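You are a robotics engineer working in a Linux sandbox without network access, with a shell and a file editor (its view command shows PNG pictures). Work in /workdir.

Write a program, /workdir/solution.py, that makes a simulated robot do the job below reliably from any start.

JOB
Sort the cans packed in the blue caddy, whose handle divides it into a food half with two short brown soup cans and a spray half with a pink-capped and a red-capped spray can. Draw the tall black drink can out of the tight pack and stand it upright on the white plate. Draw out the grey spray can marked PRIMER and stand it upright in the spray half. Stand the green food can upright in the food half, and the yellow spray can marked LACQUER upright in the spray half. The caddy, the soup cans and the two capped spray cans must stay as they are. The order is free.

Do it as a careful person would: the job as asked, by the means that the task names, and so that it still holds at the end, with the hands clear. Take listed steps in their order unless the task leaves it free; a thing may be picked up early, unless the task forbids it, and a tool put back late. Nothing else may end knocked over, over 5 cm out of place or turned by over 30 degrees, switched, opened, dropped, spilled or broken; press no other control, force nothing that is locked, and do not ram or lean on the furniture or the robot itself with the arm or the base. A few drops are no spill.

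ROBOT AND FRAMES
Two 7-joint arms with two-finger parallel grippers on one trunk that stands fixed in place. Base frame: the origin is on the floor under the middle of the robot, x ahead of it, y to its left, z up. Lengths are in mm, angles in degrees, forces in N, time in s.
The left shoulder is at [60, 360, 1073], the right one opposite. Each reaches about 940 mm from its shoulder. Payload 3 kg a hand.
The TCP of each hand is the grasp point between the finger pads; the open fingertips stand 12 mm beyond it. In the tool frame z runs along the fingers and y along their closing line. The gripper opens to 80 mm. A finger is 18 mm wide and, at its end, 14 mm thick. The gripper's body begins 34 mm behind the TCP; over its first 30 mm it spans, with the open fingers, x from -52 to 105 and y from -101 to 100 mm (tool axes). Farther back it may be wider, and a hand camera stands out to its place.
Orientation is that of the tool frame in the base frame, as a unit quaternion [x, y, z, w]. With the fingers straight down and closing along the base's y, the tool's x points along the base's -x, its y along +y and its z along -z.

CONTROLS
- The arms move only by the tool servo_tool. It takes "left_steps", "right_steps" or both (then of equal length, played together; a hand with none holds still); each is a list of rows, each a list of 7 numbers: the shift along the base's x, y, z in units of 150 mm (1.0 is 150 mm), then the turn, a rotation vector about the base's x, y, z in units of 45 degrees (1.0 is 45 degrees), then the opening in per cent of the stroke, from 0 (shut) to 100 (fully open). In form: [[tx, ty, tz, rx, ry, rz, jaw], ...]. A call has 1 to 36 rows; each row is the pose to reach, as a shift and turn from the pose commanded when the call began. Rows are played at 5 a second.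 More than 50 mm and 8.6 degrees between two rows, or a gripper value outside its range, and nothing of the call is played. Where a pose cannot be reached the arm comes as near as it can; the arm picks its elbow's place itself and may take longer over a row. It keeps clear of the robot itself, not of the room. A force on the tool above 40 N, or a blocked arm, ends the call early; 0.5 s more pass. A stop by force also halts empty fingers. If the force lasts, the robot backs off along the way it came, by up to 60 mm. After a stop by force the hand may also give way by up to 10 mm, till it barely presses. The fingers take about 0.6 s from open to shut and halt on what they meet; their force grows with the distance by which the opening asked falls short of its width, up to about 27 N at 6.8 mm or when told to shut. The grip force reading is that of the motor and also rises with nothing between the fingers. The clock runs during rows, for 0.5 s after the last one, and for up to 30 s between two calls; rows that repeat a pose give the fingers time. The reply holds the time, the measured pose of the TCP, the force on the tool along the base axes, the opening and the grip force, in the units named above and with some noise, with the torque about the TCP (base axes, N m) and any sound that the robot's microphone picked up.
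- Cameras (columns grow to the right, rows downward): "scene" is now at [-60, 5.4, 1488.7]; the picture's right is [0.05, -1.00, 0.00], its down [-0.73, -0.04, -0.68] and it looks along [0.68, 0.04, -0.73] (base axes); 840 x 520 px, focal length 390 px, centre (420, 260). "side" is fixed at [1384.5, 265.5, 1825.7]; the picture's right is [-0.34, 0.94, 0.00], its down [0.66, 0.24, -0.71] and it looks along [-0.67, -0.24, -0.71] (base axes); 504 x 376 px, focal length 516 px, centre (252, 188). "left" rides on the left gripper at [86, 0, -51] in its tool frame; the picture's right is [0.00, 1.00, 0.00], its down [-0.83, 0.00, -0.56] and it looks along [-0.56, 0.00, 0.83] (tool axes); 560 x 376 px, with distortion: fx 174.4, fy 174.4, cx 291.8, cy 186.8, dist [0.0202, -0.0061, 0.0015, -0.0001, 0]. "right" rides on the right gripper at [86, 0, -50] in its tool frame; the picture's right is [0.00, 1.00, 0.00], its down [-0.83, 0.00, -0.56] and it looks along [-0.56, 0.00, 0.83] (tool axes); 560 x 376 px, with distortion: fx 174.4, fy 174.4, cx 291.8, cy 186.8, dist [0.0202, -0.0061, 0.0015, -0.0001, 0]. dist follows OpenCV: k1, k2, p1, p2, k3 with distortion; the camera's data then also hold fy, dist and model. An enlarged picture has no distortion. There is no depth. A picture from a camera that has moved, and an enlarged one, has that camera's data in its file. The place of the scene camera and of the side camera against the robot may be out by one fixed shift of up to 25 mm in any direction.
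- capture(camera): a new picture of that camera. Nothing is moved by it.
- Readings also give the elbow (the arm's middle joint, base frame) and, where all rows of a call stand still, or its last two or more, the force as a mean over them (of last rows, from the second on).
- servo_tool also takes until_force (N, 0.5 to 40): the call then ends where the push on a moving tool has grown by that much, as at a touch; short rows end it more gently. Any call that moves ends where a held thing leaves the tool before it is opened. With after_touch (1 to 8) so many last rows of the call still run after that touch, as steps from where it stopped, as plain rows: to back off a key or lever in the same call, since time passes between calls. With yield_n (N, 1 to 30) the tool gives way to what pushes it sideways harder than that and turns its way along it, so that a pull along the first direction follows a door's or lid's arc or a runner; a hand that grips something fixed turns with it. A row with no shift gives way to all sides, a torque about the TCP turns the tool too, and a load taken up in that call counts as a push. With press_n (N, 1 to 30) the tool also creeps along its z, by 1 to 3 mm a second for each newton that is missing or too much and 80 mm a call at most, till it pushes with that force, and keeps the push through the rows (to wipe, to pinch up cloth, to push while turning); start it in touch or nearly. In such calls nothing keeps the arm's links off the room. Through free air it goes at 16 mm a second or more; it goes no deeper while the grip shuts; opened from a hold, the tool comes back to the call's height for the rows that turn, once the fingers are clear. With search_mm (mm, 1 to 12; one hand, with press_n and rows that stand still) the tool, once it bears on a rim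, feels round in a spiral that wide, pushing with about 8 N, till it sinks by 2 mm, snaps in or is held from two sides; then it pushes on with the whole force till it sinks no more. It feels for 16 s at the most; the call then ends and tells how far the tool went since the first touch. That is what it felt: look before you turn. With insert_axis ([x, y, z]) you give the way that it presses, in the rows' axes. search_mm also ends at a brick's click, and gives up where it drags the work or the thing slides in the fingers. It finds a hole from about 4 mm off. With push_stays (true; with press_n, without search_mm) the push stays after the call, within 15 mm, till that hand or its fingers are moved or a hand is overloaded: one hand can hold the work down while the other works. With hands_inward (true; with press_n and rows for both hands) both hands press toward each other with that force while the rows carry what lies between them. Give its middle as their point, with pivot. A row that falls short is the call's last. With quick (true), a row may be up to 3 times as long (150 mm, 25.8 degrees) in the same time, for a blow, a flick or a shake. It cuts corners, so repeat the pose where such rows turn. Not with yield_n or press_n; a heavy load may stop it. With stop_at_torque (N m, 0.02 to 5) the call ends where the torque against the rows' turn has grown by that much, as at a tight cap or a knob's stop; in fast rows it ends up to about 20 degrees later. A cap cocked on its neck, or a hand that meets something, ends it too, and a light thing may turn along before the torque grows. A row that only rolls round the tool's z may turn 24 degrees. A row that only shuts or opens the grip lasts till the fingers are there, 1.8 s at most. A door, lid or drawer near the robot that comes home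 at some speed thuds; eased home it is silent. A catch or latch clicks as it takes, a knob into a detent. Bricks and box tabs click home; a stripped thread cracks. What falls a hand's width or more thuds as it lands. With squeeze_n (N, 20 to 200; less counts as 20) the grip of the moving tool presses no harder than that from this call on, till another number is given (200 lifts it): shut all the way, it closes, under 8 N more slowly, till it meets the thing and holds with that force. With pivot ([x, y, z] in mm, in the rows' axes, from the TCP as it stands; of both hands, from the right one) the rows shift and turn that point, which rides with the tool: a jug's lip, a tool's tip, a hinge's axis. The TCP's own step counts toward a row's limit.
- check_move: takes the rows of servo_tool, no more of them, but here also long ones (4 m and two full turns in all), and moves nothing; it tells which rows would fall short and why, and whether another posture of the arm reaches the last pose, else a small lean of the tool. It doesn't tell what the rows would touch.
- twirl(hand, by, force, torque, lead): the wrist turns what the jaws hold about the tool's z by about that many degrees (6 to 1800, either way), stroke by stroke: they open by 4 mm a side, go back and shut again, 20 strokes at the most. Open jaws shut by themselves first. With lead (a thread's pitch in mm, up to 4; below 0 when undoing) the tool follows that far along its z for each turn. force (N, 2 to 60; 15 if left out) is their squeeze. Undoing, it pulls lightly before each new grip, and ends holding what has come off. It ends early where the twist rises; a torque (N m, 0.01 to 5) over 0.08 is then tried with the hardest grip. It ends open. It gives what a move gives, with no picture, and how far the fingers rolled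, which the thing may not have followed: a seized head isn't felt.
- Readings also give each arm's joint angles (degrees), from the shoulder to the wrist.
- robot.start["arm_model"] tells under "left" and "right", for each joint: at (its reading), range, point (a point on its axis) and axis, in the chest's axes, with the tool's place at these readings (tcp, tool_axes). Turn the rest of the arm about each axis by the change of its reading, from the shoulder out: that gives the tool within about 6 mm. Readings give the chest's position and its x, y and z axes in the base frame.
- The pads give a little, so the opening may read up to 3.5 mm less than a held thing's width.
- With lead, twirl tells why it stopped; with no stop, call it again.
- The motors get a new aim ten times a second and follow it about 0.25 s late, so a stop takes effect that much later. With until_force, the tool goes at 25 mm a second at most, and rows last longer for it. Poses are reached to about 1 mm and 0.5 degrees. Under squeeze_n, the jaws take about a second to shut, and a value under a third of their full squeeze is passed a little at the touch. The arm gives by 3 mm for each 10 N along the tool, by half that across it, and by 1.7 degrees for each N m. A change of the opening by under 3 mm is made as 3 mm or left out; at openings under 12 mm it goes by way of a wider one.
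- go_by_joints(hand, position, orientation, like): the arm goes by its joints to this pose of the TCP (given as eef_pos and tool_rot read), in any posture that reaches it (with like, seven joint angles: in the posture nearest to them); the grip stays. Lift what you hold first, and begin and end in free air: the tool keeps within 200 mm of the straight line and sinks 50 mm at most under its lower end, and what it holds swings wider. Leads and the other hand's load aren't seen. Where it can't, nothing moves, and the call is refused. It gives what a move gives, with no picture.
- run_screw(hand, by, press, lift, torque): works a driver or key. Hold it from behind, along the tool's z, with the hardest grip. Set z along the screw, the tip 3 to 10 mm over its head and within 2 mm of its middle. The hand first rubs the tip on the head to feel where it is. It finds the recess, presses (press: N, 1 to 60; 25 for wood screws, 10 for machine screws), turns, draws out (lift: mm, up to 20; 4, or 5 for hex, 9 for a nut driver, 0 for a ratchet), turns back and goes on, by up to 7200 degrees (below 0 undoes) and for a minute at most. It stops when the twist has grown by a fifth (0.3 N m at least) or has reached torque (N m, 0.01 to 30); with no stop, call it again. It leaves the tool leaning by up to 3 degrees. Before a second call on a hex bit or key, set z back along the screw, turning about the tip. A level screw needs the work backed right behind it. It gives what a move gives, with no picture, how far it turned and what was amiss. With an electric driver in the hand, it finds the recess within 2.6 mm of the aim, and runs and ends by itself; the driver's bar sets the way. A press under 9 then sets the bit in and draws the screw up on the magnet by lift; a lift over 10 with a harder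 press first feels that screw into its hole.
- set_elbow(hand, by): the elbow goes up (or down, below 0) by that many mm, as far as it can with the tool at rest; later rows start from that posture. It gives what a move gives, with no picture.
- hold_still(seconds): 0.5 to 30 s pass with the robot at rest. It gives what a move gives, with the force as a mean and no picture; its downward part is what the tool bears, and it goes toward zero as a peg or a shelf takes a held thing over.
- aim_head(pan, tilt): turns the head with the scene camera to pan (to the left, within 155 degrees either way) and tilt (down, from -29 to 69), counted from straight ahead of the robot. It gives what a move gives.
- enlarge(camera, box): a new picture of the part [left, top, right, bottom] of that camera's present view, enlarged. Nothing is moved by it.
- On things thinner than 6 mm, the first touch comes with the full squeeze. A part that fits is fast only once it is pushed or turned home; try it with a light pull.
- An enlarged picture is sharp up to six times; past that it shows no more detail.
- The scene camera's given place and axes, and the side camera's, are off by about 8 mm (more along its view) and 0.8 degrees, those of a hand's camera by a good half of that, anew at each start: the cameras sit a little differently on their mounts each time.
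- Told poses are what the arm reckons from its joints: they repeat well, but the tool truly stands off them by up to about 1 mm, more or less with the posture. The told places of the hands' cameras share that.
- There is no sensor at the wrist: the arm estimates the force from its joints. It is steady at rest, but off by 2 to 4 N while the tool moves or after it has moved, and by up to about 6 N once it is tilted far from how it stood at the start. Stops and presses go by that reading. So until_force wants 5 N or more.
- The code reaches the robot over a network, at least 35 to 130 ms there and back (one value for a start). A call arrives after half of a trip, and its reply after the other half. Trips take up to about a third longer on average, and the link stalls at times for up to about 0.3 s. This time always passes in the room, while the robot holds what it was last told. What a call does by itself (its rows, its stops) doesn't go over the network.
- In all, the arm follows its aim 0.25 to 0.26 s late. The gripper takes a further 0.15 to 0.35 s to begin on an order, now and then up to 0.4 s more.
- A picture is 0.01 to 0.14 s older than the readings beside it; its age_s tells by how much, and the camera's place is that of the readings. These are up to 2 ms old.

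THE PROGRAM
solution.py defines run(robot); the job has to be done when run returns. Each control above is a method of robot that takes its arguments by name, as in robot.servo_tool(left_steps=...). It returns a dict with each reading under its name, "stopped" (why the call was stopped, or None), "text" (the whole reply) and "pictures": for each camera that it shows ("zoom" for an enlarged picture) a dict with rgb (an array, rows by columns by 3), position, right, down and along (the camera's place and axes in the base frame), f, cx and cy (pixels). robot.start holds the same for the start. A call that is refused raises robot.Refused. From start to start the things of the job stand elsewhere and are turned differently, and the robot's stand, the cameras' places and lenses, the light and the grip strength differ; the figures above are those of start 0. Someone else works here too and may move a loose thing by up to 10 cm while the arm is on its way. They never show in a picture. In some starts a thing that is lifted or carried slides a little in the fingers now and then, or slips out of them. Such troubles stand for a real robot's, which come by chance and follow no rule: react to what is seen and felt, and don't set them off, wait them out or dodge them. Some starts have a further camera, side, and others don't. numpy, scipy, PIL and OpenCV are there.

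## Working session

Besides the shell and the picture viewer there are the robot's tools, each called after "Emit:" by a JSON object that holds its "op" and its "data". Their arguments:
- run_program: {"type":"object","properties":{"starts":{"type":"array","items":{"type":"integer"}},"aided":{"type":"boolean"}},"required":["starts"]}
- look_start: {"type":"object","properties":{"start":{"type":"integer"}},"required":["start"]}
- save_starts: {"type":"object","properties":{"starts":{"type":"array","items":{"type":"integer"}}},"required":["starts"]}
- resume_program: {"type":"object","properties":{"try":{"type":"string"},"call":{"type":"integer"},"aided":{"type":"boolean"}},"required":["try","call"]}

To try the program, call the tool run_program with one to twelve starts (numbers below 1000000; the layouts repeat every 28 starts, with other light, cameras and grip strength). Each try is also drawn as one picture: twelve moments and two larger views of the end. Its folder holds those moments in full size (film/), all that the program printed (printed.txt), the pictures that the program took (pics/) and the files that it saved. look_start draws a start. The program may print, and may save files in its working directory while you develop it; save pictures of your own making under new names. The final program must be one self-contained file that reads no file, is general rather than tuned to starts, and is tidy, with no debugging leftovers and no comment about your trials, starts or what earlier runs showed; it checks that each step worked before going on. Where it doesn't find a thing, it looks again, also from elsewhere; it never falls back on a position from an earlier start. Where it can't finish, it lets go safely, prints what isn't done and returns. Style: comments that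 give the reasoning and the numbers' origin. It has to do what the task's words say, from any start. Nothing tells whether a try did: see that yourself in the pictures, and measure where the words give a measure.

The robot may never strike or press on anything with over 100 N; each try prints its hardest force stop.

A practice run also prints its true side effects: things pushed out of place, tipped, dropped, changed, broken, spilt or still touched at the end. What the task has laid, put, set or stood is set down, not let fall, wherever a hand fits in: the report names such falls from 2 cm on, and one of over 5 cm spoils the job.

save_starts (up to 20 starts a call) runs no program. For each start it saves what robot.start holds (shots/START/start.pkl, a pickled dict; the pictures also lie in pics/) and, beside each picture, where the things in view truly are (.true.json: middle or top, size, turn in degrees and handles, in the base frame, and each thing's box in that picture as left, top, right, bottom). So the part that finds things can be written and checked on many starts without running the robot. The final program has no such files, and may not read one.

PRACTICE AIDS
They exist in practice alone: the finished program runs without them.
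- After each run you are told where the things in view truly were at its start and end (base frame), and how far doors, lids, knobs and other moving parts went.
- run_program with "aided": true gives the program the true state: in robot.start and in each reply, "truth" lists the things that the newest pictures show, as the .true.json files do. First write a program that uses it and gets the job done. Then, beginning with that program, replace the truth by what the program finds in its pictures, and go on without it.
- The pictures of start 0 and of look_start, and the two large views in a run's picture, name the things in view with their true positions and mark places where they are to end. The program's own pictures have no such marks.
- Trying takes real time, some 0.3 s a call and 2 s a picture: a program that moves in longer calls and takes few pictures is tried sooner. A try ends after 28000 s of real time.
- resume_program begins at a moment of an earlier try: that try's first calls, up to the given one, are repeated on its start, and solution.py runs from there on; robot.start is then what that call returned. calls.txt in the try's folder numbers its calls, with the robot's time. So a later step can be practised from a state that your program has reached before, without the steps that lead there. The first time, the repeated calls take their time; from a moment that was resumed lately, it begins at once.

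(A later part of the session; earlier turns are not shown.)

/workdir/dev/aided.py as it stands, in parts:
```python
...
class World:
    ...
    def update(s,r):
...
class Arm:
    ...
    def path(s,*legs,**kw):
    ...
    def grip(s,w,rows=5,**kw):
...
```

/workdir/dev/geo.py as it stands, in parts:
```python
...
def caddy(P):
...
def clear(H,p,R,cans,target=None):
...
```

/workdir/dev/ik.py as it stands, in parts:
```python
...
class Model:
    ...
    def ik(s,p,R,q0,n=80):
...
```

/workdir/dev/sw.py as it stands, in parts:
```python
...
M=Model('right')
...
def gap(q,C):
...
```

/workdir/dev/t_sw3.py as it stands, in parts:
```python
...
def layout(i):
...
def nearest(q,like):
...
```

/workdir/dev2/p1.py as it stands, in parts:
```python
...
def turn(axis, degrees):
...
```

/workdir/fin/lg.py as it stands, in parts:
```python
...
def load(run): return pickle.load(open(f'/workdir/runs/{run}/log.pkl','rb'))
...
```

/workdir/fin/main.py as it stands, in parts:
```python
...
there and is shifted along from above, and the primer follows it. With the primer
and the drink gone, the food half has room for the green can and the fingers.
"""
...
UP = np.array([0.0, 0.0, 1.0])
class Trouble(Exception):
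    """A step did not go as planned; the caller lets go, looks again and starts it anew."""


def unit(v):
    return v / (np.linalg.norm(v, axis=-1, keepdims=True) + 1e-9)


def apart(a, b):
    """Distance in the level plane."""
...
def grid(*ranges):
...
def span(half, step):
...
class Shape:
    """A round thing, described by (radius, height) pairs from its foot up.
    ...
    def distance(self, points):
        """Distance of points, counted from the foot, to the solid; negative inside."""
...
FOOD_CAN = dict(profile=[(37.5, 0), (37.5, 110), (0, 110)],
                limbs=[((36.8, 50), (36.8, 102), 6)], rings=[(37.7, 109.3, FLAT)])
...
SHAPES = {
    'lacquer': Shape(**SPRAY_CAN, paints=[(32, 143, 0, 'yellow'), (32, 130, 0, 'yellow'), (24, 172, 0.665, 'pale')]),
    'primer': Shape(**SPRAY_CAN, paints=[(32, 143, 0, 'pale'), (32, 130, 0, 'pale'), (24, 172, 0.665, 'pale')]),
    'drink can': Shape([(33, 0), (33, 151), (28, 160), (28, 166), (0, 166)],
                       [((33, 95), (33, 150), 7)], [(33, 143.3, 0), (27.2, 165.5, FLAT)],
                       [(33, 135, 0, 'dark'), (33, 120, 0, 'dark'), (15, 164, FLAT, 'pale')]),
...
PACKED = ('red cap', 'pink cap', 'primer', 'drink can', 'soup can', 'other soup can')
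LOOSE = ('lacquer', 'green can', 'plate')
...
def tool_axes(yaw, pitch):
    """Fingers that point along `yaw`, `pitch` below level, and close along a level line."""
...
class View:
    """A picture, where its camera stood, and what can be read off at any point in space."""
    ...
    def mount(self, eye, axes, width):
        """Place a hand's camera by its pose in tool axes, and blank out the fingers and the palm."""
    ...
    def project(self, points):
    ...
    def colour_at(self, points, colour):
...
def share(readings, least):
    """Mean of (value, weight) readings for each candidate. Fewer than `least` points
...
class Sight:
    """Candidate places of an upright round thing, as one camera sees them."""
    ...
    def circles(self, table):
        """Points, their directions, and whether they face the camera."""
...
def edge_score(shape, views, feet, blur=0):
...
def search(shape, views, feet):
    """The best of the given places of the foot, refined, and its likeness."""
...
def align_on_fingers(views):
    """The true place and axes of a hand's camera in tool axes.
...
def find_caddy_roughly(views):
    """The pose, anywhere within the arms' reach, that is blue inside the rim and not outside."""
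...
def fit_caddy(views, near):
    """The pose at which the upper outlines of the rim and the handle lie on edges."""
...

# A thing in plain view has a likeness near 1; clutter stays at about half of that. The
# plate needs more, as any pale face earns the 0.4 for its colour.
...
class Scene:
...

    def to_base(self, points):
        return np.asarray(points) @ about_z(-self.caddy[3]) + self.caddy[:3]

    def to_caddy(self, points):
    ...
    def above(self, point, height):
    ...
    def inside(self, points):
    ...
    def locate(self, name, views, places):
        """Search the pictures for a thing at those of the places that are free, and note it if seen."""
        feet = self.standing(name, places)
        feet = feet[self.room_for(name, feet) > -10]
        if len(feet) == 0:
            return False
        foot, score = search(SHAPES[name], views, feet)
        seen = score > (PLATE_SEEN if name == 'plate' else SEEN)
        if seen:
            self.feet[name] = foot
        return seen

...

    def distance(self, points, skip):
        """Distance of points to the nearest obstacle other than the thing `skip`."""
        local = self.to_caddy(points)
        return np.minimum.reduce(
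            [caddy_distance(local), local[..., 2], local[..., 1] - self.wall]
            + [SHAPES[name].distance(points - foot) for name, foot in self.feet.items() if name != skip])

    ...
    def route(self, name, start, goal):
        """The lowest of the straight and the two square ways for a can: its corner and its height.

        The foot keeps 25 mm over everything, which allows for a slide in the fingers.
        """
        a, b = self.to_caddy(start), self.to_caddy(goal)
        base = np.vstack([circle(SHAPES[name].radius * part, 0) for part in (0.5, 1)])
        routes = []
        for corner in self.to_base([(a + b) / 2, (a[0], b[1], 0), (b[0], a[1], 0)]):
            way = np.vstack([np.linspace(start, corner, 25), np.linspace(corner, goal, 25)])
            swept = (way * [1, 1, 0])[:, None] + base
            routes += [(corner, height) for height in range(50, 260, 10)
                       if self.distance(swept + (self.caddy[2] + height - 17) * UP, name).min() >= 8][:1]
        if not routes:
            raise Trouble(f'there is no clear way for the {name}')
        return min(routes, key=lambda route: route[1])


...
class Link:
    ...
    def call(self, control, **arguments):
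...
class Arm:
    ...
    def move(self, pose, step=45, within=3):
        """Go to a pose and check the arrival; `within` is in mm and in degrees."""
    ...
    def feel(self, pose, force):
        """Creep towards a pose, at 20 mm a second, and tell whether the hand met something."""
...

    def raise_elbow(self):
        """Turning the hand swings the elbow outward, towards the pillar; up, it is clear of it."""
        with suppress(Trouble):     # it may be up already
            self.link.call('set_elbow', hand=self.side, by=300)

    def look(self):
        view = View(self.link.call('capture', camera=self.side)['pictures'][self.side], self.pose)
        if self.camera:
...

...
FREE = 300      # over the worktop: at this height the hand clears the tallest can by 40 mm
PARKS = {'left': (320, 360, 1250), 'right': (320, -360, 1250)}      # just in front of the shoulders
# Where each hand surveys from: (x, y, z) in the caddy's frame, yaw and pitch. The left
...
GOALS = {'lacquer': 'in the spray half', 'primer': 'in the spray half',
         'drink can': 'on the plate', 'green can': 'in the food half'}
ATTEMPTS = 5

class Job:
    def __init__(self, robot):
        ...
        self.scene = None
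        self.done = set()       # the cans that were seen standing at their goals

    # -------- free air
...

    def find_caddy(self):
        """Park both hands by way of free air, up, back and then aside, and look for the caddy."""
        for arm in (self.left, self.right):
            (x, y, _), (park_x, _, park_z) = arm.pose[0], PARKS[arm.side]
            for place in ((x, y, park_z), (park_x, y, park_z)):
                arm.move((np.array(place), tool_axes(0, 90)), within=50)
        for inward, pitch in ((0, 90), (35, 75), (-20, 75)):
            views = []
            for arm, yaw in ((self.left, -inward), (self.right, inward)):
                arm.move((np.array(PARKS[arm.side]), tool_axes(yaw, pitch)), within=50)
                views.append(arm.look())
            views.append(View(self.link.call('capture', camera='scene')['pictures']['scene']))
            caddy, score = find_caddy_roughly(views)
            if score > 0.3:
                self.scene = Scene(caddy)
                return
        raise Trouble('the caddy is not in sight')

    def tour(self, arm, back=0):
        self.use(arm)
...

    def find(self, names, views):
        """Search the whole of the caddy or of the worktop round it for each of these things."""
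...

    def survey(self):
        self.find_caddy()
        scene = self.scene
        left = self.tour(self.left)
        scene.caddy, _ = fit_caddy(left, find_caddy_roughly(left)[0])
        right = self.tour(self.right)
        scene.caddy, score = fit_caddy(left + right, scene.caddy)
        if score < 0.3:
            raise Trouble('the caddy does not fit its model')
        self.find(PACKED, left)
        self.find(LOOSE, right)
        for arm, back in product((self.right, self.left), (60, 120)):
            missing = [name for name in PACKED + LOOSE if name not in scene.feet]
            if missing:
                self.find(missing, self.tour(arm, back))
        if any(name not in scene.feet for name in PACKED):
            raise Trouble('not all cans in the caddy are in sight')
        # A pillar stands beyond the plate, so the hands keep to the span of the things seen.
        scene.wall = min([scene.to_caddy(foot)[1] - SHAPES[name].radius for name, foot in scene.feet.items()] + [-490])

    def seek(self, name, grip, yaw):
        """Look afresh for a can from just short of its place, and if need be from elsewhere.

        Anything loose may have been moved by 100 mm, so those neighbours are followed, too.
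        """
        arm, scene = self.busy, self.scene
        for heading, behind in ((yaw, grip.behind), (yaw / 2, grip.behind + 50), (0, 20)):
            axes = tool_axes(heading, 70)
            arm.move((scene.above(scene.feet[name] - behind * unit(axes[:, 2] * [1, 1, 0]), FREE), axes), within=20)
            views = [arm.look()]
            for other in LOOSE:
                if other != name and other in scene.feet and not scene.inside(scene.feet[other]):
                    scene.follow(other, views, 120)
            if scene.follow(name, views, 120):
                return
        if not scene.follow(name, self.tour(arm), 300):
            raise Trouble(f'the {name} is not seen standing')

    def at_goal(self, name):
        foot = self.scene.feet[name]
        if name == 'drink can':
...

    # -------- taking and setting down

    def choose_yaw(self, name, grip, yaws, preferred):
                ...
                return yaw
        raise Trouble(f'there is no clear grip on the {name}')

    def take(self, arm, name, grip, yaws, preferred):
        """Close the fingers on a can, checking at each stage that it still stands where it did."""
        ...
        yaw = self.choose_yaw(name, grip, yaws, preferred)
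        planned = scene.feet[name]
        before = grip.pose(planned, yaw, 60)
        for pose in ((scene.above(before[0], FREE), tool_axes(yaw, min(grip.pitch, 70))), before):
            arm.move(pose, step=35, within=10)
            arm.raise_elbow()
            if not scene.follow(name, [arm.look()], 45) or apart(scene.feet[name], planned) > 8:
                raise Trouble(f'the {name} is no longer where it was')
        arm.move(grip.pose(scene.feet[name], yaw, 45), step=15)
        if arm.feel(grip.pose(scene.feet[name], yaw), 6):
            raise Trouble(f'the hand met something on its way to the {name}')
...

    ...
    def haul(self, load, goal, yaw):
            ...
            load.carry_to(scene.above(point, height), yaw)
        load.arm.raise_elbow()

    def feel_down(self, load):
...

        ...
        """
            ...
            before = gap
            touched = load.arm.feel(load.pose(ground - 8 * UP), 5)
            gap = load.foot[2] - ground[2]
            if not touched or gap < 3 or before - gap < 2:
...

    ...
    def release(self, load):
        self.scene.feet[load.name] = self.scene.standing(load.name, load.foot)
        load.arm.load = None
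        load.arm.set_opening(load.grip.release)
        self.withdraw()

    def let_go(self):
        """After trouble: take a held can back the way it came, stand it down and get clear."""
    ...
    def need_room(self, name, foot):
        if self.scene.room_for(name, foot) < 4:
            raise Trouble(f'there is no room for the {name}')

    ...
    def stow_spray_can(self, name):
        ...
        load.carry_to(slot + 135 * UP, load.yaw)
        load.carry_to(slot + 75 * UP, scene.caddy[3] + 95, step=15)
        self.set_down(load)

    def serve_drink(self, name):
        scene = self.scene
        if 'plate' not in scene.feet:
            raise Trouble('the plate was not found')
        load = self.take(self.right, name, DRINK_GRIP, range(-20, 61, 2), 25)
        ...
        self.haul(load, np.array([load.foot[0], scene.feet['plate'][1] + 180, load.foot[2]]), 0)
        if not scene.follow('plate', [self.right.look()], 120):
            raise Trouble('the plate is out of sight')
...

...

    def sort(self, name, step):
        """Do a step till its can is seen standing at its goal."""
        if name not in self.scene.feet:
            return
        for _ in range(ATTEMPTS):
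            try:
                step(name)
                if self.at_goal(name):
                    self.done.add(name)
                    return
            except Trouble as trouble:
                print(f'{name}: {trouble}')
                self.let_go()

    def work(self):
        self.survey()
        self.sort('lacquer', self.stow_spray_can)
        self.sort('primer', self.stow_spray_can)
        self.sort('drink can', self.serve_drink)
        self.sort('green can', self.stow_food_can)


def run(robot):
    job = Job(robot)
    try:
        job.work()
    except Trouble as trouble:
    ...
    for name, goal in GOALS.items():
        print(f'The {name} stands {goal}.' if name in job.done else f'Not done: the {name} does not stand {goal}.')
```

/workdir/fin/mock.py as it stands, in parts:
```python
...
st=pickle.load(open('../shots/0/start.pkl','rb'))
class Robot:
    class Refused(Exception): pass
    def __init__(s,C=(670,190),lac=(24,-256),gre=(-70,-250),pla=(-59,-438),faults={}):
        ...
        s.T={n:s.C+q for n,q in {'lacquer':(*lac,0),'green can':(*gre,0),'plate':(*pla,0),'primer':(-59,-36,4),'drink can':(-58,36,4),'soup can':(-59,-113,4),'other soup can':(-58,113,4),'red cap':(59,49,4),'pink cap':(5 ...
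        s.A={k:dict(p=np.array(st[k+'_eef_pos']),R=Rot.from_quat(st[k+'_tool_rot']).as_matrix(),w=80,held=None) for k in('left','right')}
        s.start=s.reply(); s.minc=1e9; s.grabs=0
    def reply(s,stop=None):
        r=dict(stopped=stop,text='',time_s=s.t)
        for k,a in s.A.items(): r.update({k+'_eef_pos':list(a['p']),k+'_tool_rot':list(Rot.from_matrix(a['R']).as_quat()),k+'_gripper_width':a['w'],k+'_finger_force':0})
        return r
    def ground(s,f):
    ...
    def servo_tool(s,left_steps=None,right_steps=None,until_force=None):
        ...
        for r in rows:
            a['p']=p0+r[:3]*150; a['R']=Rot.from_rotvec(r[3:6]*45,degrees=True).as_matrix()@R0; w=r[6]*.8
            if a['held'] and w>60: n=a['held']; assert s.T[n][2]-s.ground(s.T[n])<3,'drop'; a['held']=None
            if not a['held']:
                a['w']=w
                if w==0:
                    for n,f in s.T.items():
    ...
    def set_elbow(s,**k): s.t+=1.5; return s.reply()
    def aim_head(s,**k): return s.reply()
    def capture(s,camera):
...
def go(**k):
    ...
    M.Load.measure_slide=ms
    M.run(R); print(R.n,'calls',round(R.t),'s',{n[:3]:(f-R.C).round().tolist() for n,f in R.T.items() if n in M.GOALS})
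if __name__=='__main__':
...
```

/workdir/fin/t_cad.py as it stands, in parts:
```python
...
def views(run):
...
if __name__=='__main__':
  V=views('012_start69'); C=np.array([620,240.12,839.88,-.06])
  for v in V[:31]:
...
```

```bash
cd /workdir/fin; cat > t_gr.py <<'E'
from t_cad import *
S=M.SHAPES['green can']
def comp(V,f):
    o=[M.edge_score(S,V,f[None])[0]]
    for table,colour in S.paints:
        r=[]
        for v in V:
            p,_,faces=M.Sight(v,f[None]).circles(table); a,w=v.colour_at(p,colour); r.append((a,w*faces))
        o.append(M.share(r,2*len(V))[0])
    return np.array(o)
V=views('012_start69'); C=np.array([620,240.12,839.88]); g=C+[-82.5,-250.3,0]
for vs in([6,7,8,9],[6],[7],[8],[9],[4],[5],[10],[26],[17]):
    W=[V[i] for i in vs]; G=g+M.grid(M.span(120,3),M.span(120,3),[0]); f,s=M.search(S,W,G[M.apart(G,g)<10]); f2,s2=M.search(S,W,G[M.apart(G,g)>25])
    print(vs,(f-g)[:2],round(s,2),comp(W,f),'|',(f2-g)[:2],round(s2,2),comp(W,f2))
from PIL import Image
ims=[]
for i in(6,7,8,9):
    v=V[i]; p=v.project(g+[0,0,60]).astype(int); im=np.pad(v.rgb,((60,60),(60,60),(0,0)))[p[1]+10:p[1]+110,p[0]+10:p[0]+110]; ims.append(im)
Image.fromarray(np.hstack(ims).astype(np.uint8)).resize((1200,300),Image.LANCZOS).save('../v/gr.png')
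E
python3 t_gr.py
```

```text
[6, 7, 8, 9] [0. 0.] 0.63 [0.47 0.08 0.1  0.97] | [ 115.12 -103.12] 0.28 [0.15 0.   0.   0.94]
[6] [-0.38  1.12] 0.61 [0.44 0.12 0.2  1.  ] | [-130.12   56.25] 0.49 [0.36 0.   0.   1.  ]
[7] [ 1.88 -1.88] 0.64 [0.51 0.   0.   0.93] | [ 120.   -107.62] 0.36 [0.23 0.   0.   1.  ]
[8] [2.25 0.  ] 0.68 [0.55 0.   0.   1.  ] | [-76.88  89.62] 0.53 [0.4 0.  0.  1. ]
[9] [0.38 0.75] 0.66 [0.53 0.   0.   0.98] | [ 109.88 -110.62] 0.46 [0.33 0.   0.   1.  ]
[4] [ 0.75 -1.5 ] 0.63 [0.5  0.23 0.01 0.69] | [-76.12 108.  ] 0.42 [0.28 0.   0.   1.  ]
[5] [-0.75  1.5 ] 0.65 [0.56 0.18 0.03 0.5 ] | [ 20.62 123.38] 0.44 [0.36 0.   0.   0.62]
[10] [-0.38  0.75] 0.44 [0.44 0.   0.   0.  ] | [  99.   -111.38] 0.5 [0.37 0.   0.   1.  ]
[26] [-0.38  1.5 ] 0.6 [0.43 0.51 0.15 0.63] | [-25.88  10.5 ] 0.43 [0.29 0.67 0.16 0.24]
[17] [-9. -3.] 0.0 [0. 0. 0. 0.] | [114.75 -99.  ] 0.39 [0.25 0.   0.   1.  ]
```

View /workdir/v/gr.png

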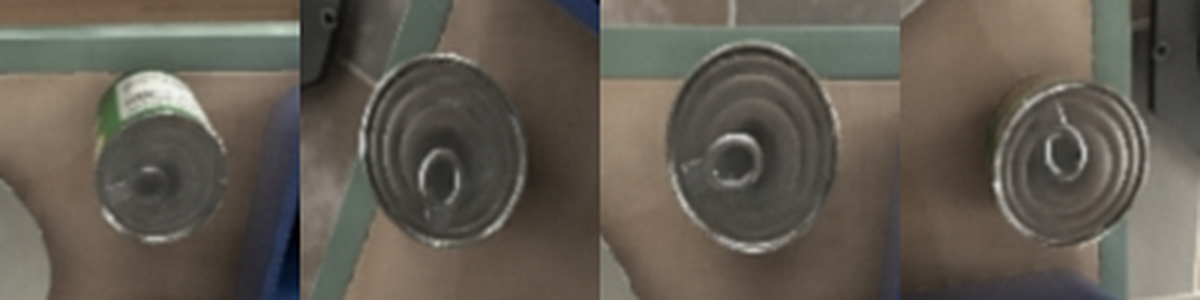

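```bash
cd /workdir/fin; cat > t_gr2.py <<'E'
from t_cad import *
import json,glob
from scipy.spatial.transform import Rotation as Rot
from PIL import Image
def truth(i):
    T={}
    for f in glob.glob(f'../shots/{i}/pics/*.true.json'):
        for t in json.load(open(f))['things']:
            if 'centre' in t: T[t['name']]=t
    return T
def startview(i,side):
    st=pickle.load(open(f'../shots/{i}/start.pkl','rb')); tool=(np.array(st[side+'_eef_pos']),Rot.from_quat(st[side+'_tool_rot']).as_matrix())
    v=M.View(st['pictures'][side],tool); v.mount(*M.align_on_fingers([v]),80); return v
if __name__=='__main__':
  D=[]; ims=[]
  for i in range(40):
    T=truth(i); g=np.array([*T['can of green lentils']['centre'][:2],839.3]); v=startview(i,'right')
    others=[(np.array([*t['centre'][:2],0]),t['size'][0]/2) for n,t in T.items() if 'can' in n and 'green' not in n and 'button' not in n]
    D.append((v,g,others)); p=v.project(g+[0,0,80]).astype(int).clip(0,[559,375]); ims.append(np.pad(v.rgb,((60,60),(60,60),(0,0)))[p[1]:p[1]+120,p[0]:p[0]+120])
  pickle.dump(D,open('/tmp/gr.pkl','wb'))
  Image.fromarray(np.vstack([np.hstack(ims[k:k+10]) for k in range(0,40,10)]).astype(np.uint8)).save('../v/gr.png')
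E
python3 t_gr2.py
```

```text
(no output)
```

View /workdir/v/gr.png

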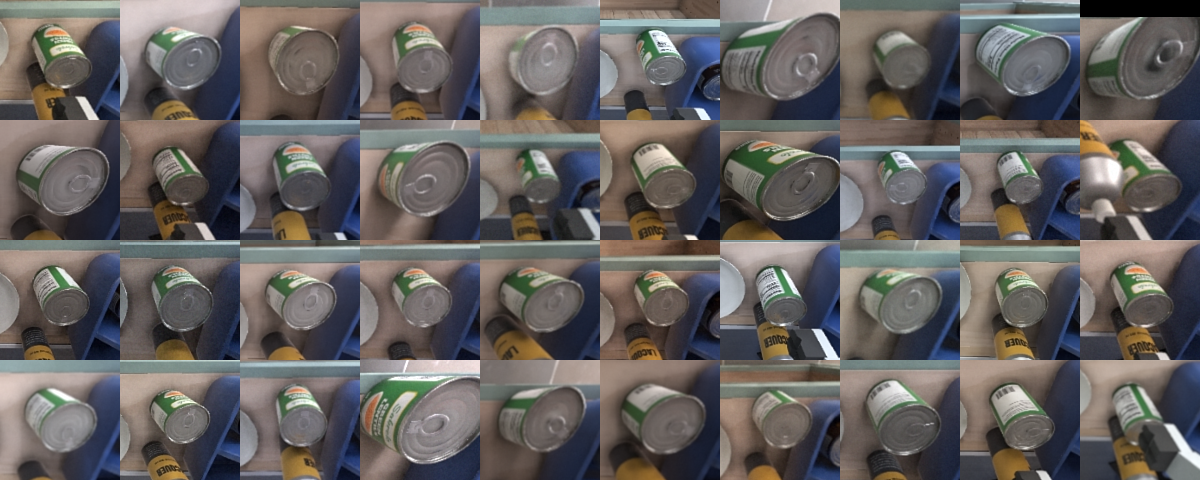

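```bash
cd /workdir/fin; cat > t_gr3.py <<'E'
from t_gr2 import *
D=pickle.load(open('/tmp/gr.pkl','rb'))
def test(S,name,verbose=False):
    R=[]
    for v,g,others in D:
        G=g+M.grid(M.span(120,3),M.span(120,3),[0])
        for f,r in others: G=G[M.apart(G,f)-r-37.5>-10]
        f,s=M.search(S,[v],G[M.apart(G,g)<8]); f2,s2=M.search(S,[v],G[M.apart(G,g)>25]); R.append((s,s2,M.apart(f,g),M.edge_score(S,[v],f[None])[0]))
    R=np.array(R); print(name,'true',np.sort(R[:,0])[:6],np.median(R[:,0]).round(2),'false',np.sort(R[:,1])[-6:],'margin',np.sort(R[:,0]-R[:,1])[:5],'err',np.sort(R[:,2])[[20,-3,-1]],'edge',np.sort(R[:,3])[:3])
    if verbose: print(R.T)
FL=M.FLAT
if __name__=='__main__':
  prof=M.FOOD_CAN['profile']; P=M.SHAPES['green can']
  pa=[(37, 98, 0, 'green'), (37, 60, 0, 'green'), (20, 108, FL, 'pale')]
  test(P,'now',True)
  test(M.Shape(prof,[((36.8, 15), (36.8, 102), 10)],[(37.7,109.3,FL)],pa),'longlimb')
  test(M.Shape(prof,[((36.8, 50), (36.8, 102), 6)],[(37.7,109.3,FL),(36.8,103,0)],pa),'labeltop')
  test(M.Shape(prof,[((36.8, 50), (36.8, 102), 6)],[(37.7,109.3,FL),(35.5,109.3,FL)],pa),'inner')
E
python3 t_gr3.py
```

```text
now true [0.52 0.56 0.6  0.61 0.64 0.64] 0.72 false [0.58 0.58 0.61 0.61 0.65 0.65] margin [0.06 0.06 0.1  0.14 0.14] err [1.91 4.19 6.06] edge [0.34 0.39 0.39]
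[[0.76 0.69 0.69 0.61 0.73 0.71 0.79 0.66 0.78 0.72 0.74 0.69 0.7  0.72 0.52 0.73 0.83 0.56 0.72 0.6  0.72 0.7  0.77 0.72 0.78 0.71 0.72 0.71 0.74 0.76 0.75 0.81 0.73 0.83 0.68 0.74 0.67 0.64 0.73
  0.64]
 [0.43 0.5  0.53 0.4  0.47 0.48 0.58 0.42 0.61 0.43 0.46 0.46 0.45 0.54 0.42 0.35 0.55 0.42 0.44 0.45 0.41 0.39 0.46 0.42 0.65 0.41 0.46 0.65 0.42 0.39 0.46 0.51 0.58 0.61 0.49 0.5  0.44 0.37 0.38
  0.58]
 [3.46 2.28 1.68 1.59 2.73 1.19 1.19 0.75 1.68 2.52 1.19 2.19 1.19 0.53 4.06 3.02 1.35 2.12 1.35 3.54 1.91 0.84 1.19 2.52 1.35 1.12 3.02 2.93 0.84 1.91 1.06 4.19 6.06 0.84 1.88 0.84 2.37 3.23 3.75
  5.62]
 [0.55 0.54 0.54 0.44 0.6  0.52 0.62 0.51 0.62 0.54 0.61 0.52 0.53 0.56 0.34 0.57 0.63 0.39 0.56 0.39 0.55 0.53 0.59 0.55 0.6  0.54 0.54 0.54 0.56 0.56 0.61 0.62 0.56 0.62 0.54 0.59 0.51 0.5  0.57
  0.54]]
longlimb true [0.54 0.6  0.63 0.64 0.66 0.69] 0.74 false [0.6  0.62 0.62 0.64 0.68 0.69] margin [0.06 0.11 0.12 0.13 0.13] err [2.19 5.1  6.06] edge [0.36 0.42 0.42]
labeltop true [0.52 0.58 0.61 0.63 0.63 0.63] 0.71 false [0.53 0.53 0.54 0.54 0.56 0.58] margin [0.1  0.13 0.14 0.15 0.15] err [2.28 5.67 6.15] edge [0.34 0.41 0.42]
inner true [0.54 0.56 0.56 0.57 0.58 0.58] 0.65 false [0.52 0.52 0.55 0.56 0.56 0.57] margin [0.1  0.11 0.11 0.12 0.13] err [ 2.7   6.98 14.79] edge [0.36 0.37 0.39]
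```

```bash
cd /workdir/fin; cp main.py main_v1.py; python3 - <<'E'
import re
s=open('main.py').read()
def rep(a,b,n=1):
    global s
    assert s.count(a)==n,(a,s.count(a)); s=s.replace(a,b)
def between(a,b,new):
    global s
    i=s.index(a); j=s.index(b,i); s=s[:i]+new+s[j:]

rep('''starts it anew."""

''','''starts it anew."""


class Impasse(Trouble):
    """The things, as they were seen, leave no way to do a step."""

''')
between('# A thing in plain view has','    def to_base','''# A thing in plain view has a likeness of 0.55 (a tin's lid on a pale worktop) to 1.1.
# Clutter stays under LIKELY in a set of pictures. In a single one it may near SURE, but
# hardly at the very place where the thing was. The plate needs more, as any pale face
# earns the 0.4 for its colour.
LIKELY, SURE, PLATE_SEEN = 0.46, 0.6, 0.8
CADDY_SEEN = 0.35       # its outline scores about 0.6 in the right place and 0.2 elsewhere


class Scene:
    """The caddy's pose and the feet of the things, as last seen."""

    def __init__(self, caddy):
        self.caddy = caddy
        self.feet = {}
        self.seen = set()       # the things that stood upright at the latest look for them
        self.wall = -np.inf     # the caddy frame's y up to which the room is known to be free

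    def move_caddy(self, pose):
        riding = {name: self.to_caddy(foot) for name, foot in self.feet.items() if self.inside(foot)}
        self.caddy = pose
        self.feet.update({name: self.to_base(foot) for name, foot in riding.items()})

''')
between("        seen = score > (PLATE_SEEN","    def distance(self, points, skip)",'''        backed = len(views) > 1 or (name in self.feet and apart(foot, self.feet[name]) < 10)
        if score < (PLATE_SEEN if name == 'plate' else LIKELY if backed else SURE):
            return False
        self.feet[name] = foot
        self.seen.add(name)
        return True

    def follow(self, name, views):
        """Search round the last place. Someone may move a loose thing by 100 mm; a can in
        the caddy gets only as far as a slip takes it, and has lookalikes close by."""
        reach = 45 if self.inside(self.feet[name]) else 120
        return self.locate(name, views, self.feet[name] + grid(span(reach, 3), span(reach, 3), [0]))

''')
rep("raise Trouble(f'there is no clear way","raise Impasse(f'there is no clear way")
rep("raise Trouble(f'there is no clear grip","raise Impasse(f'there is no clear grip")
rep("raise Trouble(f'there is no room","raise Impasse(f'there is no room")
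rep("raise Trouble('the plate was not found","raise Impasse('the plate was not found")
rep("if 'plate' not in scene.feet:\n            raise","if 'plate' not in scene.seen:\n            raise")
between("    def raise_elbow","    def look(self)",'''    def tuck_elbow(self):
        """Roll the upper arm to the left, to -20 degrees, against the shoulder's turn.

        Turning the hand to the left swings the elbow out to the right by up to 40 degrees,
        where the forearm would meet the pillar. From this posture it stays about upright.
        """
        readings = self.link.readings
        joints = np.array(readings[f'{self.side}_joint angles'])
        excess = joints[2] + 20
        if excess > 8:
            self.link.call('go_by_joints', hand=self.side, position=readings[f'{self.side}_eef_pos'],
                           orientation=readings[f'{self.side}_tool_rot'],
                           like=(joints + excess * np.array([1, 0, -1, 0, 0, 0, 0])).tolist())

''')
rep("""PARKS = {'left': (320, 360, 1250), 'right': (320, -360, 1250)}      # just in front of the shoulders""",
"""HIGH = 1250     # over the floor: above the height at which the hands start
PARKS = {'left': (320, 360, HIGH), 'right': (320, -360, HIGH)}      # just in front of the shoulders""")
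rep("ATTEMPTS = 5","ATTEMPTS = 8")
rep("        self.done = set()       # the cans that were seen standing at their goals\n","")
between("    def find_caddy(self):","    def tour(self",'''    def find_caddy(self):
        """The first pictures only tell where to look. The left hand looks there from high
        up, on its own side, and goes no lower till the caddy's outline fits."""
        guess, _ = find_caddy_roughly([View(picture) for picture in self.link.readings['pictures'].values()])
        for arm in (self.left, self.right):
            (x, y, _), (park_x, park_y, _) = arm.pose[0], PARKS[arm.side]
            for place in ((x, y), (park_x, y), (park_x, park_y)):       # up, back and aside
                arm.move((np.array([*place, HIGH]), tool_axes(0, 90)), within=50)
        for back in (0, 60, 120):
            self.scene = Scene(np.array([*np.clip(guess[:2], (500, 50), (620, 400)), HIGH - 360, 0]))
            views = self.tour(self.left, back)
            guess, score = fit_caddy(views, find_caddy_roughly(views)[0])
            if score > CADDY_SEEN:
                self.scene.caddy = guess
                return
        raise Trouble('the caddy is not in sight')

''')
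between("    def find(self, names","    # -------- taking and setting down",'''    def survey(self):
        """Find the caddy and all things afresh: round their last places, else anywhere."""
        scene = self.scene
        scene.seen.clear()
        left, right = self.tour(self.left), self.tour(self.right)
        fits = [fit_caddy(left + right, near) for near in (scene.caddy, find_caddy_roughly(left)[0])]
        pose, score = max(fits, key=lambda fit: fit[1])
        if score < CADDY_SEEN:
            raise Trouble('the caddy does not fit its model')
        scene.move_caddy(pose)
        places = scene.to_base(grid(span(240, 4), span(640, 4), [0]))
        for name in PACKED + LOOSE:
            if name in scene.feet:
                scene.follow(name, left if scene.inside(scene.feet[name]) else right)
            else:
                packed = name in PACKED
                scene.locate(name, left if packed else right, places[scene.inside(places) == packed])
        for arm, back in ((self.right, 60), (self.left, 60), (self.right, 120)):
            missing = [name for name in PACKED + LOOSE if name not in scene.seen]
            views = self.tour(arm, back) if missing else []
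            for name in missing:
                scene.locate(name, views, places)
        if any(name not in scene.feet for name in PACKED):
            raise Trouble('not all cans in the caddy are in sight')
        # A pillar stands beyond the plate, so the hands keep to the span of the things seen.
        scene.wall = min([scene.to_caddy(foot)[1] - SHAPES[name].radius for name, foot in scene.feet.items()] + [-490])

    def seek(self, name, grip, yaw):
        """Look afresh for a can from just short of its place, and if need be from elsewhere.
        On the open worktop its neighbour may have been moved, too."""
        arm, scene = self.busy, self.scene
        for heading, behind in ((yaw, grip.behind), (yaw / 2, grip.behind + 50), (0, 20)):
            axes = tool_axes(heading, 70)
            arm.move((scene.above(scene.feet[name] - behind * unit(axes[:, 2] * [1, 1, 0]), FREE), axes), within=20)
            views = [arm.look()]
            if scene.follow(name, views):
                for other in scene.seen.intersection(GOALS) - {name}:
                    if not scene.inside(np.array([scene.feet[name], scene.feet[other]])).any():
                        scene.follow(other, views)
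                return
        raise Trouble(f'the {name} is not seen standing')

    def at_goal(self, name):
        scene = self.scene
        if scene is None or name not in scene.seen:
            return False
        foot = scene.feet[name]
        if name == 'drink can':
            return 'plate' in scene.seen and apart(foot, scene.feet['plate']) < 30
        like = scene.feet['soup can' if name == 'green can' else 'red cap']
        return scene.inside(foot) and scene.to_caddy(foot)[0] * scene.to_caddy(like)[0] > 0

''')
between("        planned = scene.feet[name]","        arm.move(grip.pose(scene.feet[name], yaw, 45)",'''        planned = scene.feet[name]
        before = grip.pose(planned, yaw, 60)
        arm.move((scene.above(before[0], FREE), tool_axes(yaw, min(grip.pitch, 70))), step=35, within=10)
        if arm is self.right:
            arm.tuck_elbow()
        self.confirm(name, planned)
        arm.move(before, step=35, within=10)
        self.confirm(name, planned)
''')
rep('''    def take(self, arm''','''    def confirm(self, name, planned):
        if not self.scene.follow(name, [self.busy.look()]) or apart(self.scene.feet[name], planned) > 8:
            raise Trouble(f'the {name} is no longer where it was')

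    def take(self, arm''')
rep("        load.arm.raise_elbow()\n","")
rep("""            touched = load.arm.feel(load.pose(ground - 8 * UP), 5)
""","""            tcp, axes = load.arm.pose
            touched = load.arm.feel((tcp - (load.foot[2] - ground[2] + 8) * UP, axes), 5)
""")
rep("""        load.arm.load = None
""","""        self.scene.seen.discard(load.name)
        load.arm.load = None
""")
rep("slot + 75 * UP, scene.caddy[3] + 95","slot + 60 * UP, scene.caddy[3] + 92")
rep("scene.follow('plate', [self.right.look()], 120)","scene.follow('plate', [self.right.look()])")
between("    def sort(self","\n\ndef run(robot)",'''    def sort(self, name, step):
        """Do a step till its can is seen standing at its goal. An impasse gets a second look."""
        for attempt in range(ATTEMPTS):
            if name not in self.scene.seen or self.at_goal(name):
                return
            try:
                step(name)
            except Trouble as trouble:
                print(f'{name}: {trouble}')
                if attempt and isinstance(trouble, Impasse) and not (self.busy and self.busy.load):
                    return
                self.let_go()
                self.survey()

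    def work(self):
        self.find_caddy()
        self.survey()
        for _ in range(2):      # the second round is for what the closing survey finds amiss
            self.sort('lacquer', self.stow_spray_can)
            self.sort('primer', self.stow_spray_can)
            self.sort('drink can', self.serve_drink)
            self.sort('green can', self.stow_food_can)
            self.survey()
            if all(map(self.at_goal, GOALS)):
                return
''')
rep("if name in job.done else","if job.at_goal(name) else")
open('main.py','w').write(s)
E
python3 -c "import main"; grep -n "raise_elbow\|follow(" main.py
```

```text
552:    def follow(self, name, views):
841:                scene.follow(name, left if scene.inside(scene.feet[name]) else right)
863:            if scene.follow(name, views):
866:                        scene.follow(other, views)
894:        if not self.scene.follow(name, [self.busy.look()]) or apart(self.scene.feet[name], planned) > 8:
1038:        if not scene.follow('plate', [self.right.look()]):
```

```bash
cd /workdir/fin; python3 - <<'E'
s=open('mock.py').read()
s=s.replace("class Robot:","""sys.path.insert(0,'../dev')
import sw, t_sw3
from ik import Model
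MOD={k:Model(k) for k in('left','right')}
class Robot:""")
s=s.replace("w=80,held=None) for","w=80,held=None,q=np.array(st[k+'_joint angles'])) for")
s=s.replace("s.start=s.reply();","s.start=s.reply(); s.start['pictures']=st['pictures']; s.stat={}; s.tag='';")
s=s.replace("k+'_finger_force':0}","k+'_finger_force':0,k+'_joint angles':list(a['q'])}")
s=s.replace("w=r[6]*.8\n","""w=r[6]*.8
            a['q'],e=MOD[k].ik(a['p'],a['R'],a['q'],12); d=s.stat.setdefault(s.tag,dict(gap=999,e=0,q4=999,q1=0,q3=0)); q=a['q']
            if k=='right': d['gap']=min(d['gap'],sw.gap(q,s.C)); d['q1']=max(d['q1'],abs(q[0])); d['q3']=max(d['q3'],abs(q[2]))
            d['e']=max(d['e'],e); d['q4']=min(d['q4'],q[3])
""")
s=s.replace("    def aim_head(s,**k): return s.reply()","    def go_by_joints(s,hand,position,orientation,like): s.A[hand]['q']=t_sw3.nearest(s.A[hand]['q'],np.array(like)); return s.reply()")
s=s.replace("    M.run(R); print(","""    if not hasattr(M,'_sort'): M._sort=M.Job.sort
    def srt(j,n,st_): R.tag=n[:2]; M._sort(j,n,st_); R.tag=''
    M.Job.sort=srt
    M.run(R); print(' | '.join(k+' '+' '.join(f'{a}{b:.0f}' for a,b in d.items()) for k,d in R.stat.items())); print(""")
s=s.replace("""    go()
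""","""    if len(sys.argv)>1:
        for i in map(int,sys.argv[1:]):
            C,L,G,P=t_sw3.layout(i); C=np.round(C[:2]/10)*10; print('==',i,C,L[:2]-C,G[:2]-C,P[:2]-C); go(C=C,lac=L[:2]-C,gre=G[:2]-C,pla=P[:2]-C)
        sys.exit()
    go()
""")
open('mock.py','w').write(s)
E
time python3 mock.py | grep -v "tight\|^The "; (python3 mock.py $(seq 0 13) > /tmp/a & python3 mock.py $(seq 14 27) > /tmp/b; wait); cat /tmp/a /tmp/b | grep -v "tight\|^The \|calls"; cat /tmp/a /tmp/b | grep tight | sort | uniq -c | sort -k3 -n | head
```

```text
 gap160 e0 q471 q1110 q384 | la gap182 e0 q466 q153 q329 | pr gap175 e0 q467 q177 q344 | dr gap123 e0 q473 q186 q364 | gr gap160 e0 q489 q1104 q374
181 calls 218 s {'lac': [68.0, -36.0, 4.0], 'gre': [-63.0, 0.0, 4.0], 'pri': [71.0, -114.0, 4.0], 'dri': [-59.0, -438.0, 6.0]}
lacquer: the held thing left the tool
lacquer: the lacquer slid in the fingers
primer: the held thing left the tool
 gap97 e7 q467 q1163 q388 | la gap32 e81 q467 q1163 q3163 | pr gap78 e22 q466 q1163 q3118 | dr gap32 e238 q479 q1163 q396 | gr gap81 e0 q481 q1137 q377
293 calls 350 s {'lac': [68.0, -36.0, 4.0], 'gre': [-63.0, 0.0, 4.0], 'pri': [71.0, -114.0, 4.0], 'dri': [59.0, -433.0, 6.0]}
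== 0 [670. 190.] [  24. -256.] [ -70. -250.] [ -59. -438.]
 gap160 e0 q471 q1110 q384 | la gap182 e0 q466 q153 q329 | pr gap175 e0 q467 q177 q344 | dr gap123 e0 q473 q186 q364 | gr gap160 e0 q489 q1104 q374
== 1 [670. 240.] [  70. -250.] [ -37. -262.] [  35. -425.]
 gap157 e0 q460 q175 q350 | la gap148 e0 q457 q147 q329 | pr gap164 e0 q457 q170 q334 | dr gap132 e0 q454 q174 q348 | gr gap160 e0 q488 q171 q344
== 2 [620. 140.] [  91. -240.] [ -57. -242.] [   7. -428.]
 gap176 e0 q473 q160 q335 | la gap184 e0 q488 q154 q328 | pr gap178 e0 q482 q168 q331 | dr gap119 e0 q495 q162 q333 | gr gap169 e0 q489 q159 q329
== 3 [620. 190.] [  70. -250.] [ -50. -244.] [  35. -419.]
 gap154 e0 q479 q174 q345 | la gap167 e0 q483 q158 q329 | pr gap157 e0 q483 q176 q334 | dr gap124 e0 q484 q173 q343 | gr gap154 e0 q496 q171 q338
== 4 [670. 190.] [  25. -246.] [ -70. -250.] [  18. -426.]
 gap165 e0 q471 q195 q369 | la gap187 e0 q466 q152 q329 | pr gap175 e0 q467 q177 q344 | dr gap139 e0 q473 q186 q363 | gr gap165 e0 q489 q188 q360
== 5 [720. 190.] [  95. -252.] [ -99. -236.] [   0. -410.]
 gap188 e0 q449 q168 q349 | la gap160 e0 q436 q137 q323 | pr gap195 e0 q436 q158 q329 | dr gap158 e0 q457 q166 q346 | gr gap195 e0 q483 q164 q343
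== 6 [620. 190.] [  63. -252.] [ -93. -244.] [   0. -410.]
 gap151 e0 q479 q179 q351 | la gap168 e0 q483 q159 q330 | pr gap156 e0 q483 q177 q336 | dr gap131 e0 q484 q175 q344 | gr gap151 e0 q4105 q176 q342
== 7 [670. 190.] [  50. -253.] [ -46. -240.] [  47. -444.]
 gap171 e0 q471 q179 q356 | la gap173 e0 q467 q149 q325 | pr gap177 e0 q467 q172 q338 | dr gap126 e0 q473 q179 q353 | gr gap159 e0 q484 q175 q350
== 8 [720. 190.] [  32. -244.] [ -96. -233.] [   0. -410.]
 gap187 e0 q448 q182 q359 | la gap187 e0 q435 q142 q323 | pr gap197 e0 q435 q165 q338 | dr gap165 e0 q457 q175 q357 | gr gap190 e0 q483 q175 q354
== 9 [620. 190.] [  70. -250.] [ -68. -260.] [ -20. -435.]
 gap152 e0 q479 q178 q350 | la gap167 e0 q483 q158 q329 | pr gap157 e0 q483 q176 q334 | dr gap108 e0 q484 q173 q342 | gr gap152 e0 q498 q175 q341
== 10 [620. 190.] [  82. -243.] [ -25. -246.] [  32. -426.]
 gap156 e0 q479 q170 q341 | la gap166 e0 q483 q156 q327 | pr gap159 e0 q483 q173 q332 | dr gap118 e0 q484 q170 q339 | gr gap156 e0 q490 q167 q335
== 11 [720. 190.] [  70. -250.] [ -21. -246.] [ -33. -437.]
 gap188 e0 q448 q180 q358 | la gap169 e0 q436 q138 q323 | pr gap197 e0 q436 q161 q332 | dr gap136 e0 q457 q170 q353 | gr gap182 e0 q458 q174 q350
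== 12 [670. 190.] [  38. -257.] [ -70. -250.] [  55. -420.]
 gap170 e0 q471 q182 q359 | la gap175 e0 q467 q151 q327 | pr gap176 e0 q467 q175 q341 | dr gap150 e0 q473 q183 q356 | gr gap171 e0 q489 q177 q353
== 13 [620. 240.] [ 107. -235.] [ -83. -250.] [  20. -424.]
 gap117 e0 q477 q176 q345 | la gap136 e0 q476 q146 q330 | pr gap137 e0 q477 q166 q327 | dr gap113 e0 q469 q173 q341 | gr gap138 e0 q4106 q173 q337
== 14 [720. 190.] [  70. -250.] [ -86. -240.] [  53. -416.]
 gap188 e0 q449 q166 q347 | la gap169 e0 q436 q138 q323 | pr gap197 e0 q436 q161 q332 | dr gap161 e0 q457 q169 q348 | gr gap192 e0 q482 q162 q343
== 15 [670. 140.] [  70. -250.] [ -41. -245.] [ -17. -419.]
 gap179 e0 q467 q193 q373 | la gap185 e0 q474 q148 q326 | pr gap195 e0 q466 q169 q336 | dr gap142 e0 q486 q183 q360 | gr gap178 e0 q471 q189 q361
== 16 [670. 190.] [  21. -257.] [ -70. -250.] [   0. -410.]
 gap163 e0 q471 q199 q373 | la gap182 e0 q466 q154 q329 | pr gap175 e0 q467 q177 q343 | dr gap150 e0 q473 q185 q363 | gr gap164 e0 q489 q191 q362
== 17 [670. 190.] [  70. -250.] [-104. -246.] [   0. -410.]
 gap171 e0 q471 q181 q358 | la gap167 e0 q467 q147 q324 | pr gap179 e0 q467 q168 q334 | dr gap147 e0 q473 q175 q350 | gr gap171 e0 q496 q176 q347
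== 18 [720. 190.] [  20. -255.] [ -90. -246.] [ -12. -445.]
 gap181 e0 q448 q195 q370 | la gap184 e0 q435 q144 q323 | pr gap195 e0 q435 q169 q342 | dr gap136 e0 q457 q181 q365 | gr gap176 e0 q482 q183 q363
== 19 [670. 140.] [-104. -355.] [ -34. -236.] [  59. -433.]
 gap190 e0 q467 q170 q350 | la gap119 e0 q474 q162 q382 | pr gap198 e0 q466 q162 q329 | dr gap143 e0 q486 q174 q349 | gr gap173 e0 q471 q166 q345
== 20 [670. 240.] [ 105. -253.] [ -52. -236.] [   6. -399.]
 gap157 e0 q460 q165 q340 | la gap132 e0 q458 q136 q328 | pr gap159 e0 q458 q161 q321 | dr gap147 e0 q454 q165 q337 | gr gap165 e0 q494 q162 q333
== 21 [670. 240.] [  41. -245.] [ -70. -250.] [ -38. -432.]
 gap157 e0 q460 q181 q355 | la gap164 e0 q457 q147 q328 | pr gap165 e0 q457 q167 q331 | dr gap122 e0 q454 q171 q346 | gr gap158 e0 q496 q176 q344
== 22 [620. 240.] [  55. -244.] [ -70. -250.] [  15. -414.]
 gap117 e0 q477 q177 q347 | la gap156 e0 q476 q156 q330 | pr gap142 e0 q476 q175 q332 | dr gap122 e0 q469 q174 q342 | gr gap138 e0 q4106 q174 q338
== 23 [670. 190.] [ 107. -244.] [ -70. -250.] [   0. -410.]
 gap176 e0 q471 q169 q347 | la gap157 e0 q467 q143 q324 | pr gap182 e0 q467 q162 q327 | dr gap143 e0 q473 q167 q341 | gr gap177 e0 q489 q166 q337
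== 24 [670. 140.] [  16. -268.] [ -70. -250.] [ -34. -444.]
 gap162 e0 q467 q1154 q3116 | la gap189 e0 q473 q153 q332 | pr gap191 e0 q466 q177 q343 | dr gap115 e0 q486 q195 q374 | gr gap159 e0 q479 q1104 q371
== 25 [620. 190.] [  39. -252.] [ -85. -235.] [   0. -410.]
 gap147 e0 q479 q187 q359 | la gap178 e0 q482 q162 q334 | pr gap154 e0 q483 q183 q341 | dr gap131 e0 q484 q181 q350 | gr gap147 e0 q4104 q184 q348
== 26 [720. 190.] [  70. -250.] [ -27. -249.] [   0. -410.]
 gap188 e0 q448 q172 q353 | la gap169 e0 q436 q138 q323 | pr gap197 e0 q436 q161 q332 | dr gap160 e0 q457 q169 q350 | gr gap193 e0 q460 q168 q347
== 27 [620. 190.] [  89. -246.] [ -79. -233.] [ -20. -428.]
 gap155 e0 q479 q172 q344 | la gap161 e0 q483 q155 q326 | pr gap159 e0 q483 q172 q331 | dr gap114 e0 q484 q169 q337 | gr gap155 e0 q4103 q170 q336
     28    tight 1.7 left None [ 67. -36. 172.] 72.0
     56    tight 1.7 left None [  70. -114.  172.] 80.0
      2    tight 2.5 left None [ -21. -246.   95.] 80.0
      2    tight 2.5 left None [ -25. -246.   95.] 80.0
      2    tight 2.5 left None [ -27. -249.   95.] 80.0
      2    tight 2.5 left None [ -34. -236.   95.] 80.0
      2    tight 2.5 left None [ -37. -262.   95.] 80.0
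      2    tight 2.5 left None [ -41. -245.   95.] 80.0
      2    tight 2.5 left None [ -50. -244.   95.] 80.0
      2    tight 2.5 left None [ -52. -236.   95.] 80.0
real	0m11.232s
user	0m10.247s
sys	0m0.119s
```

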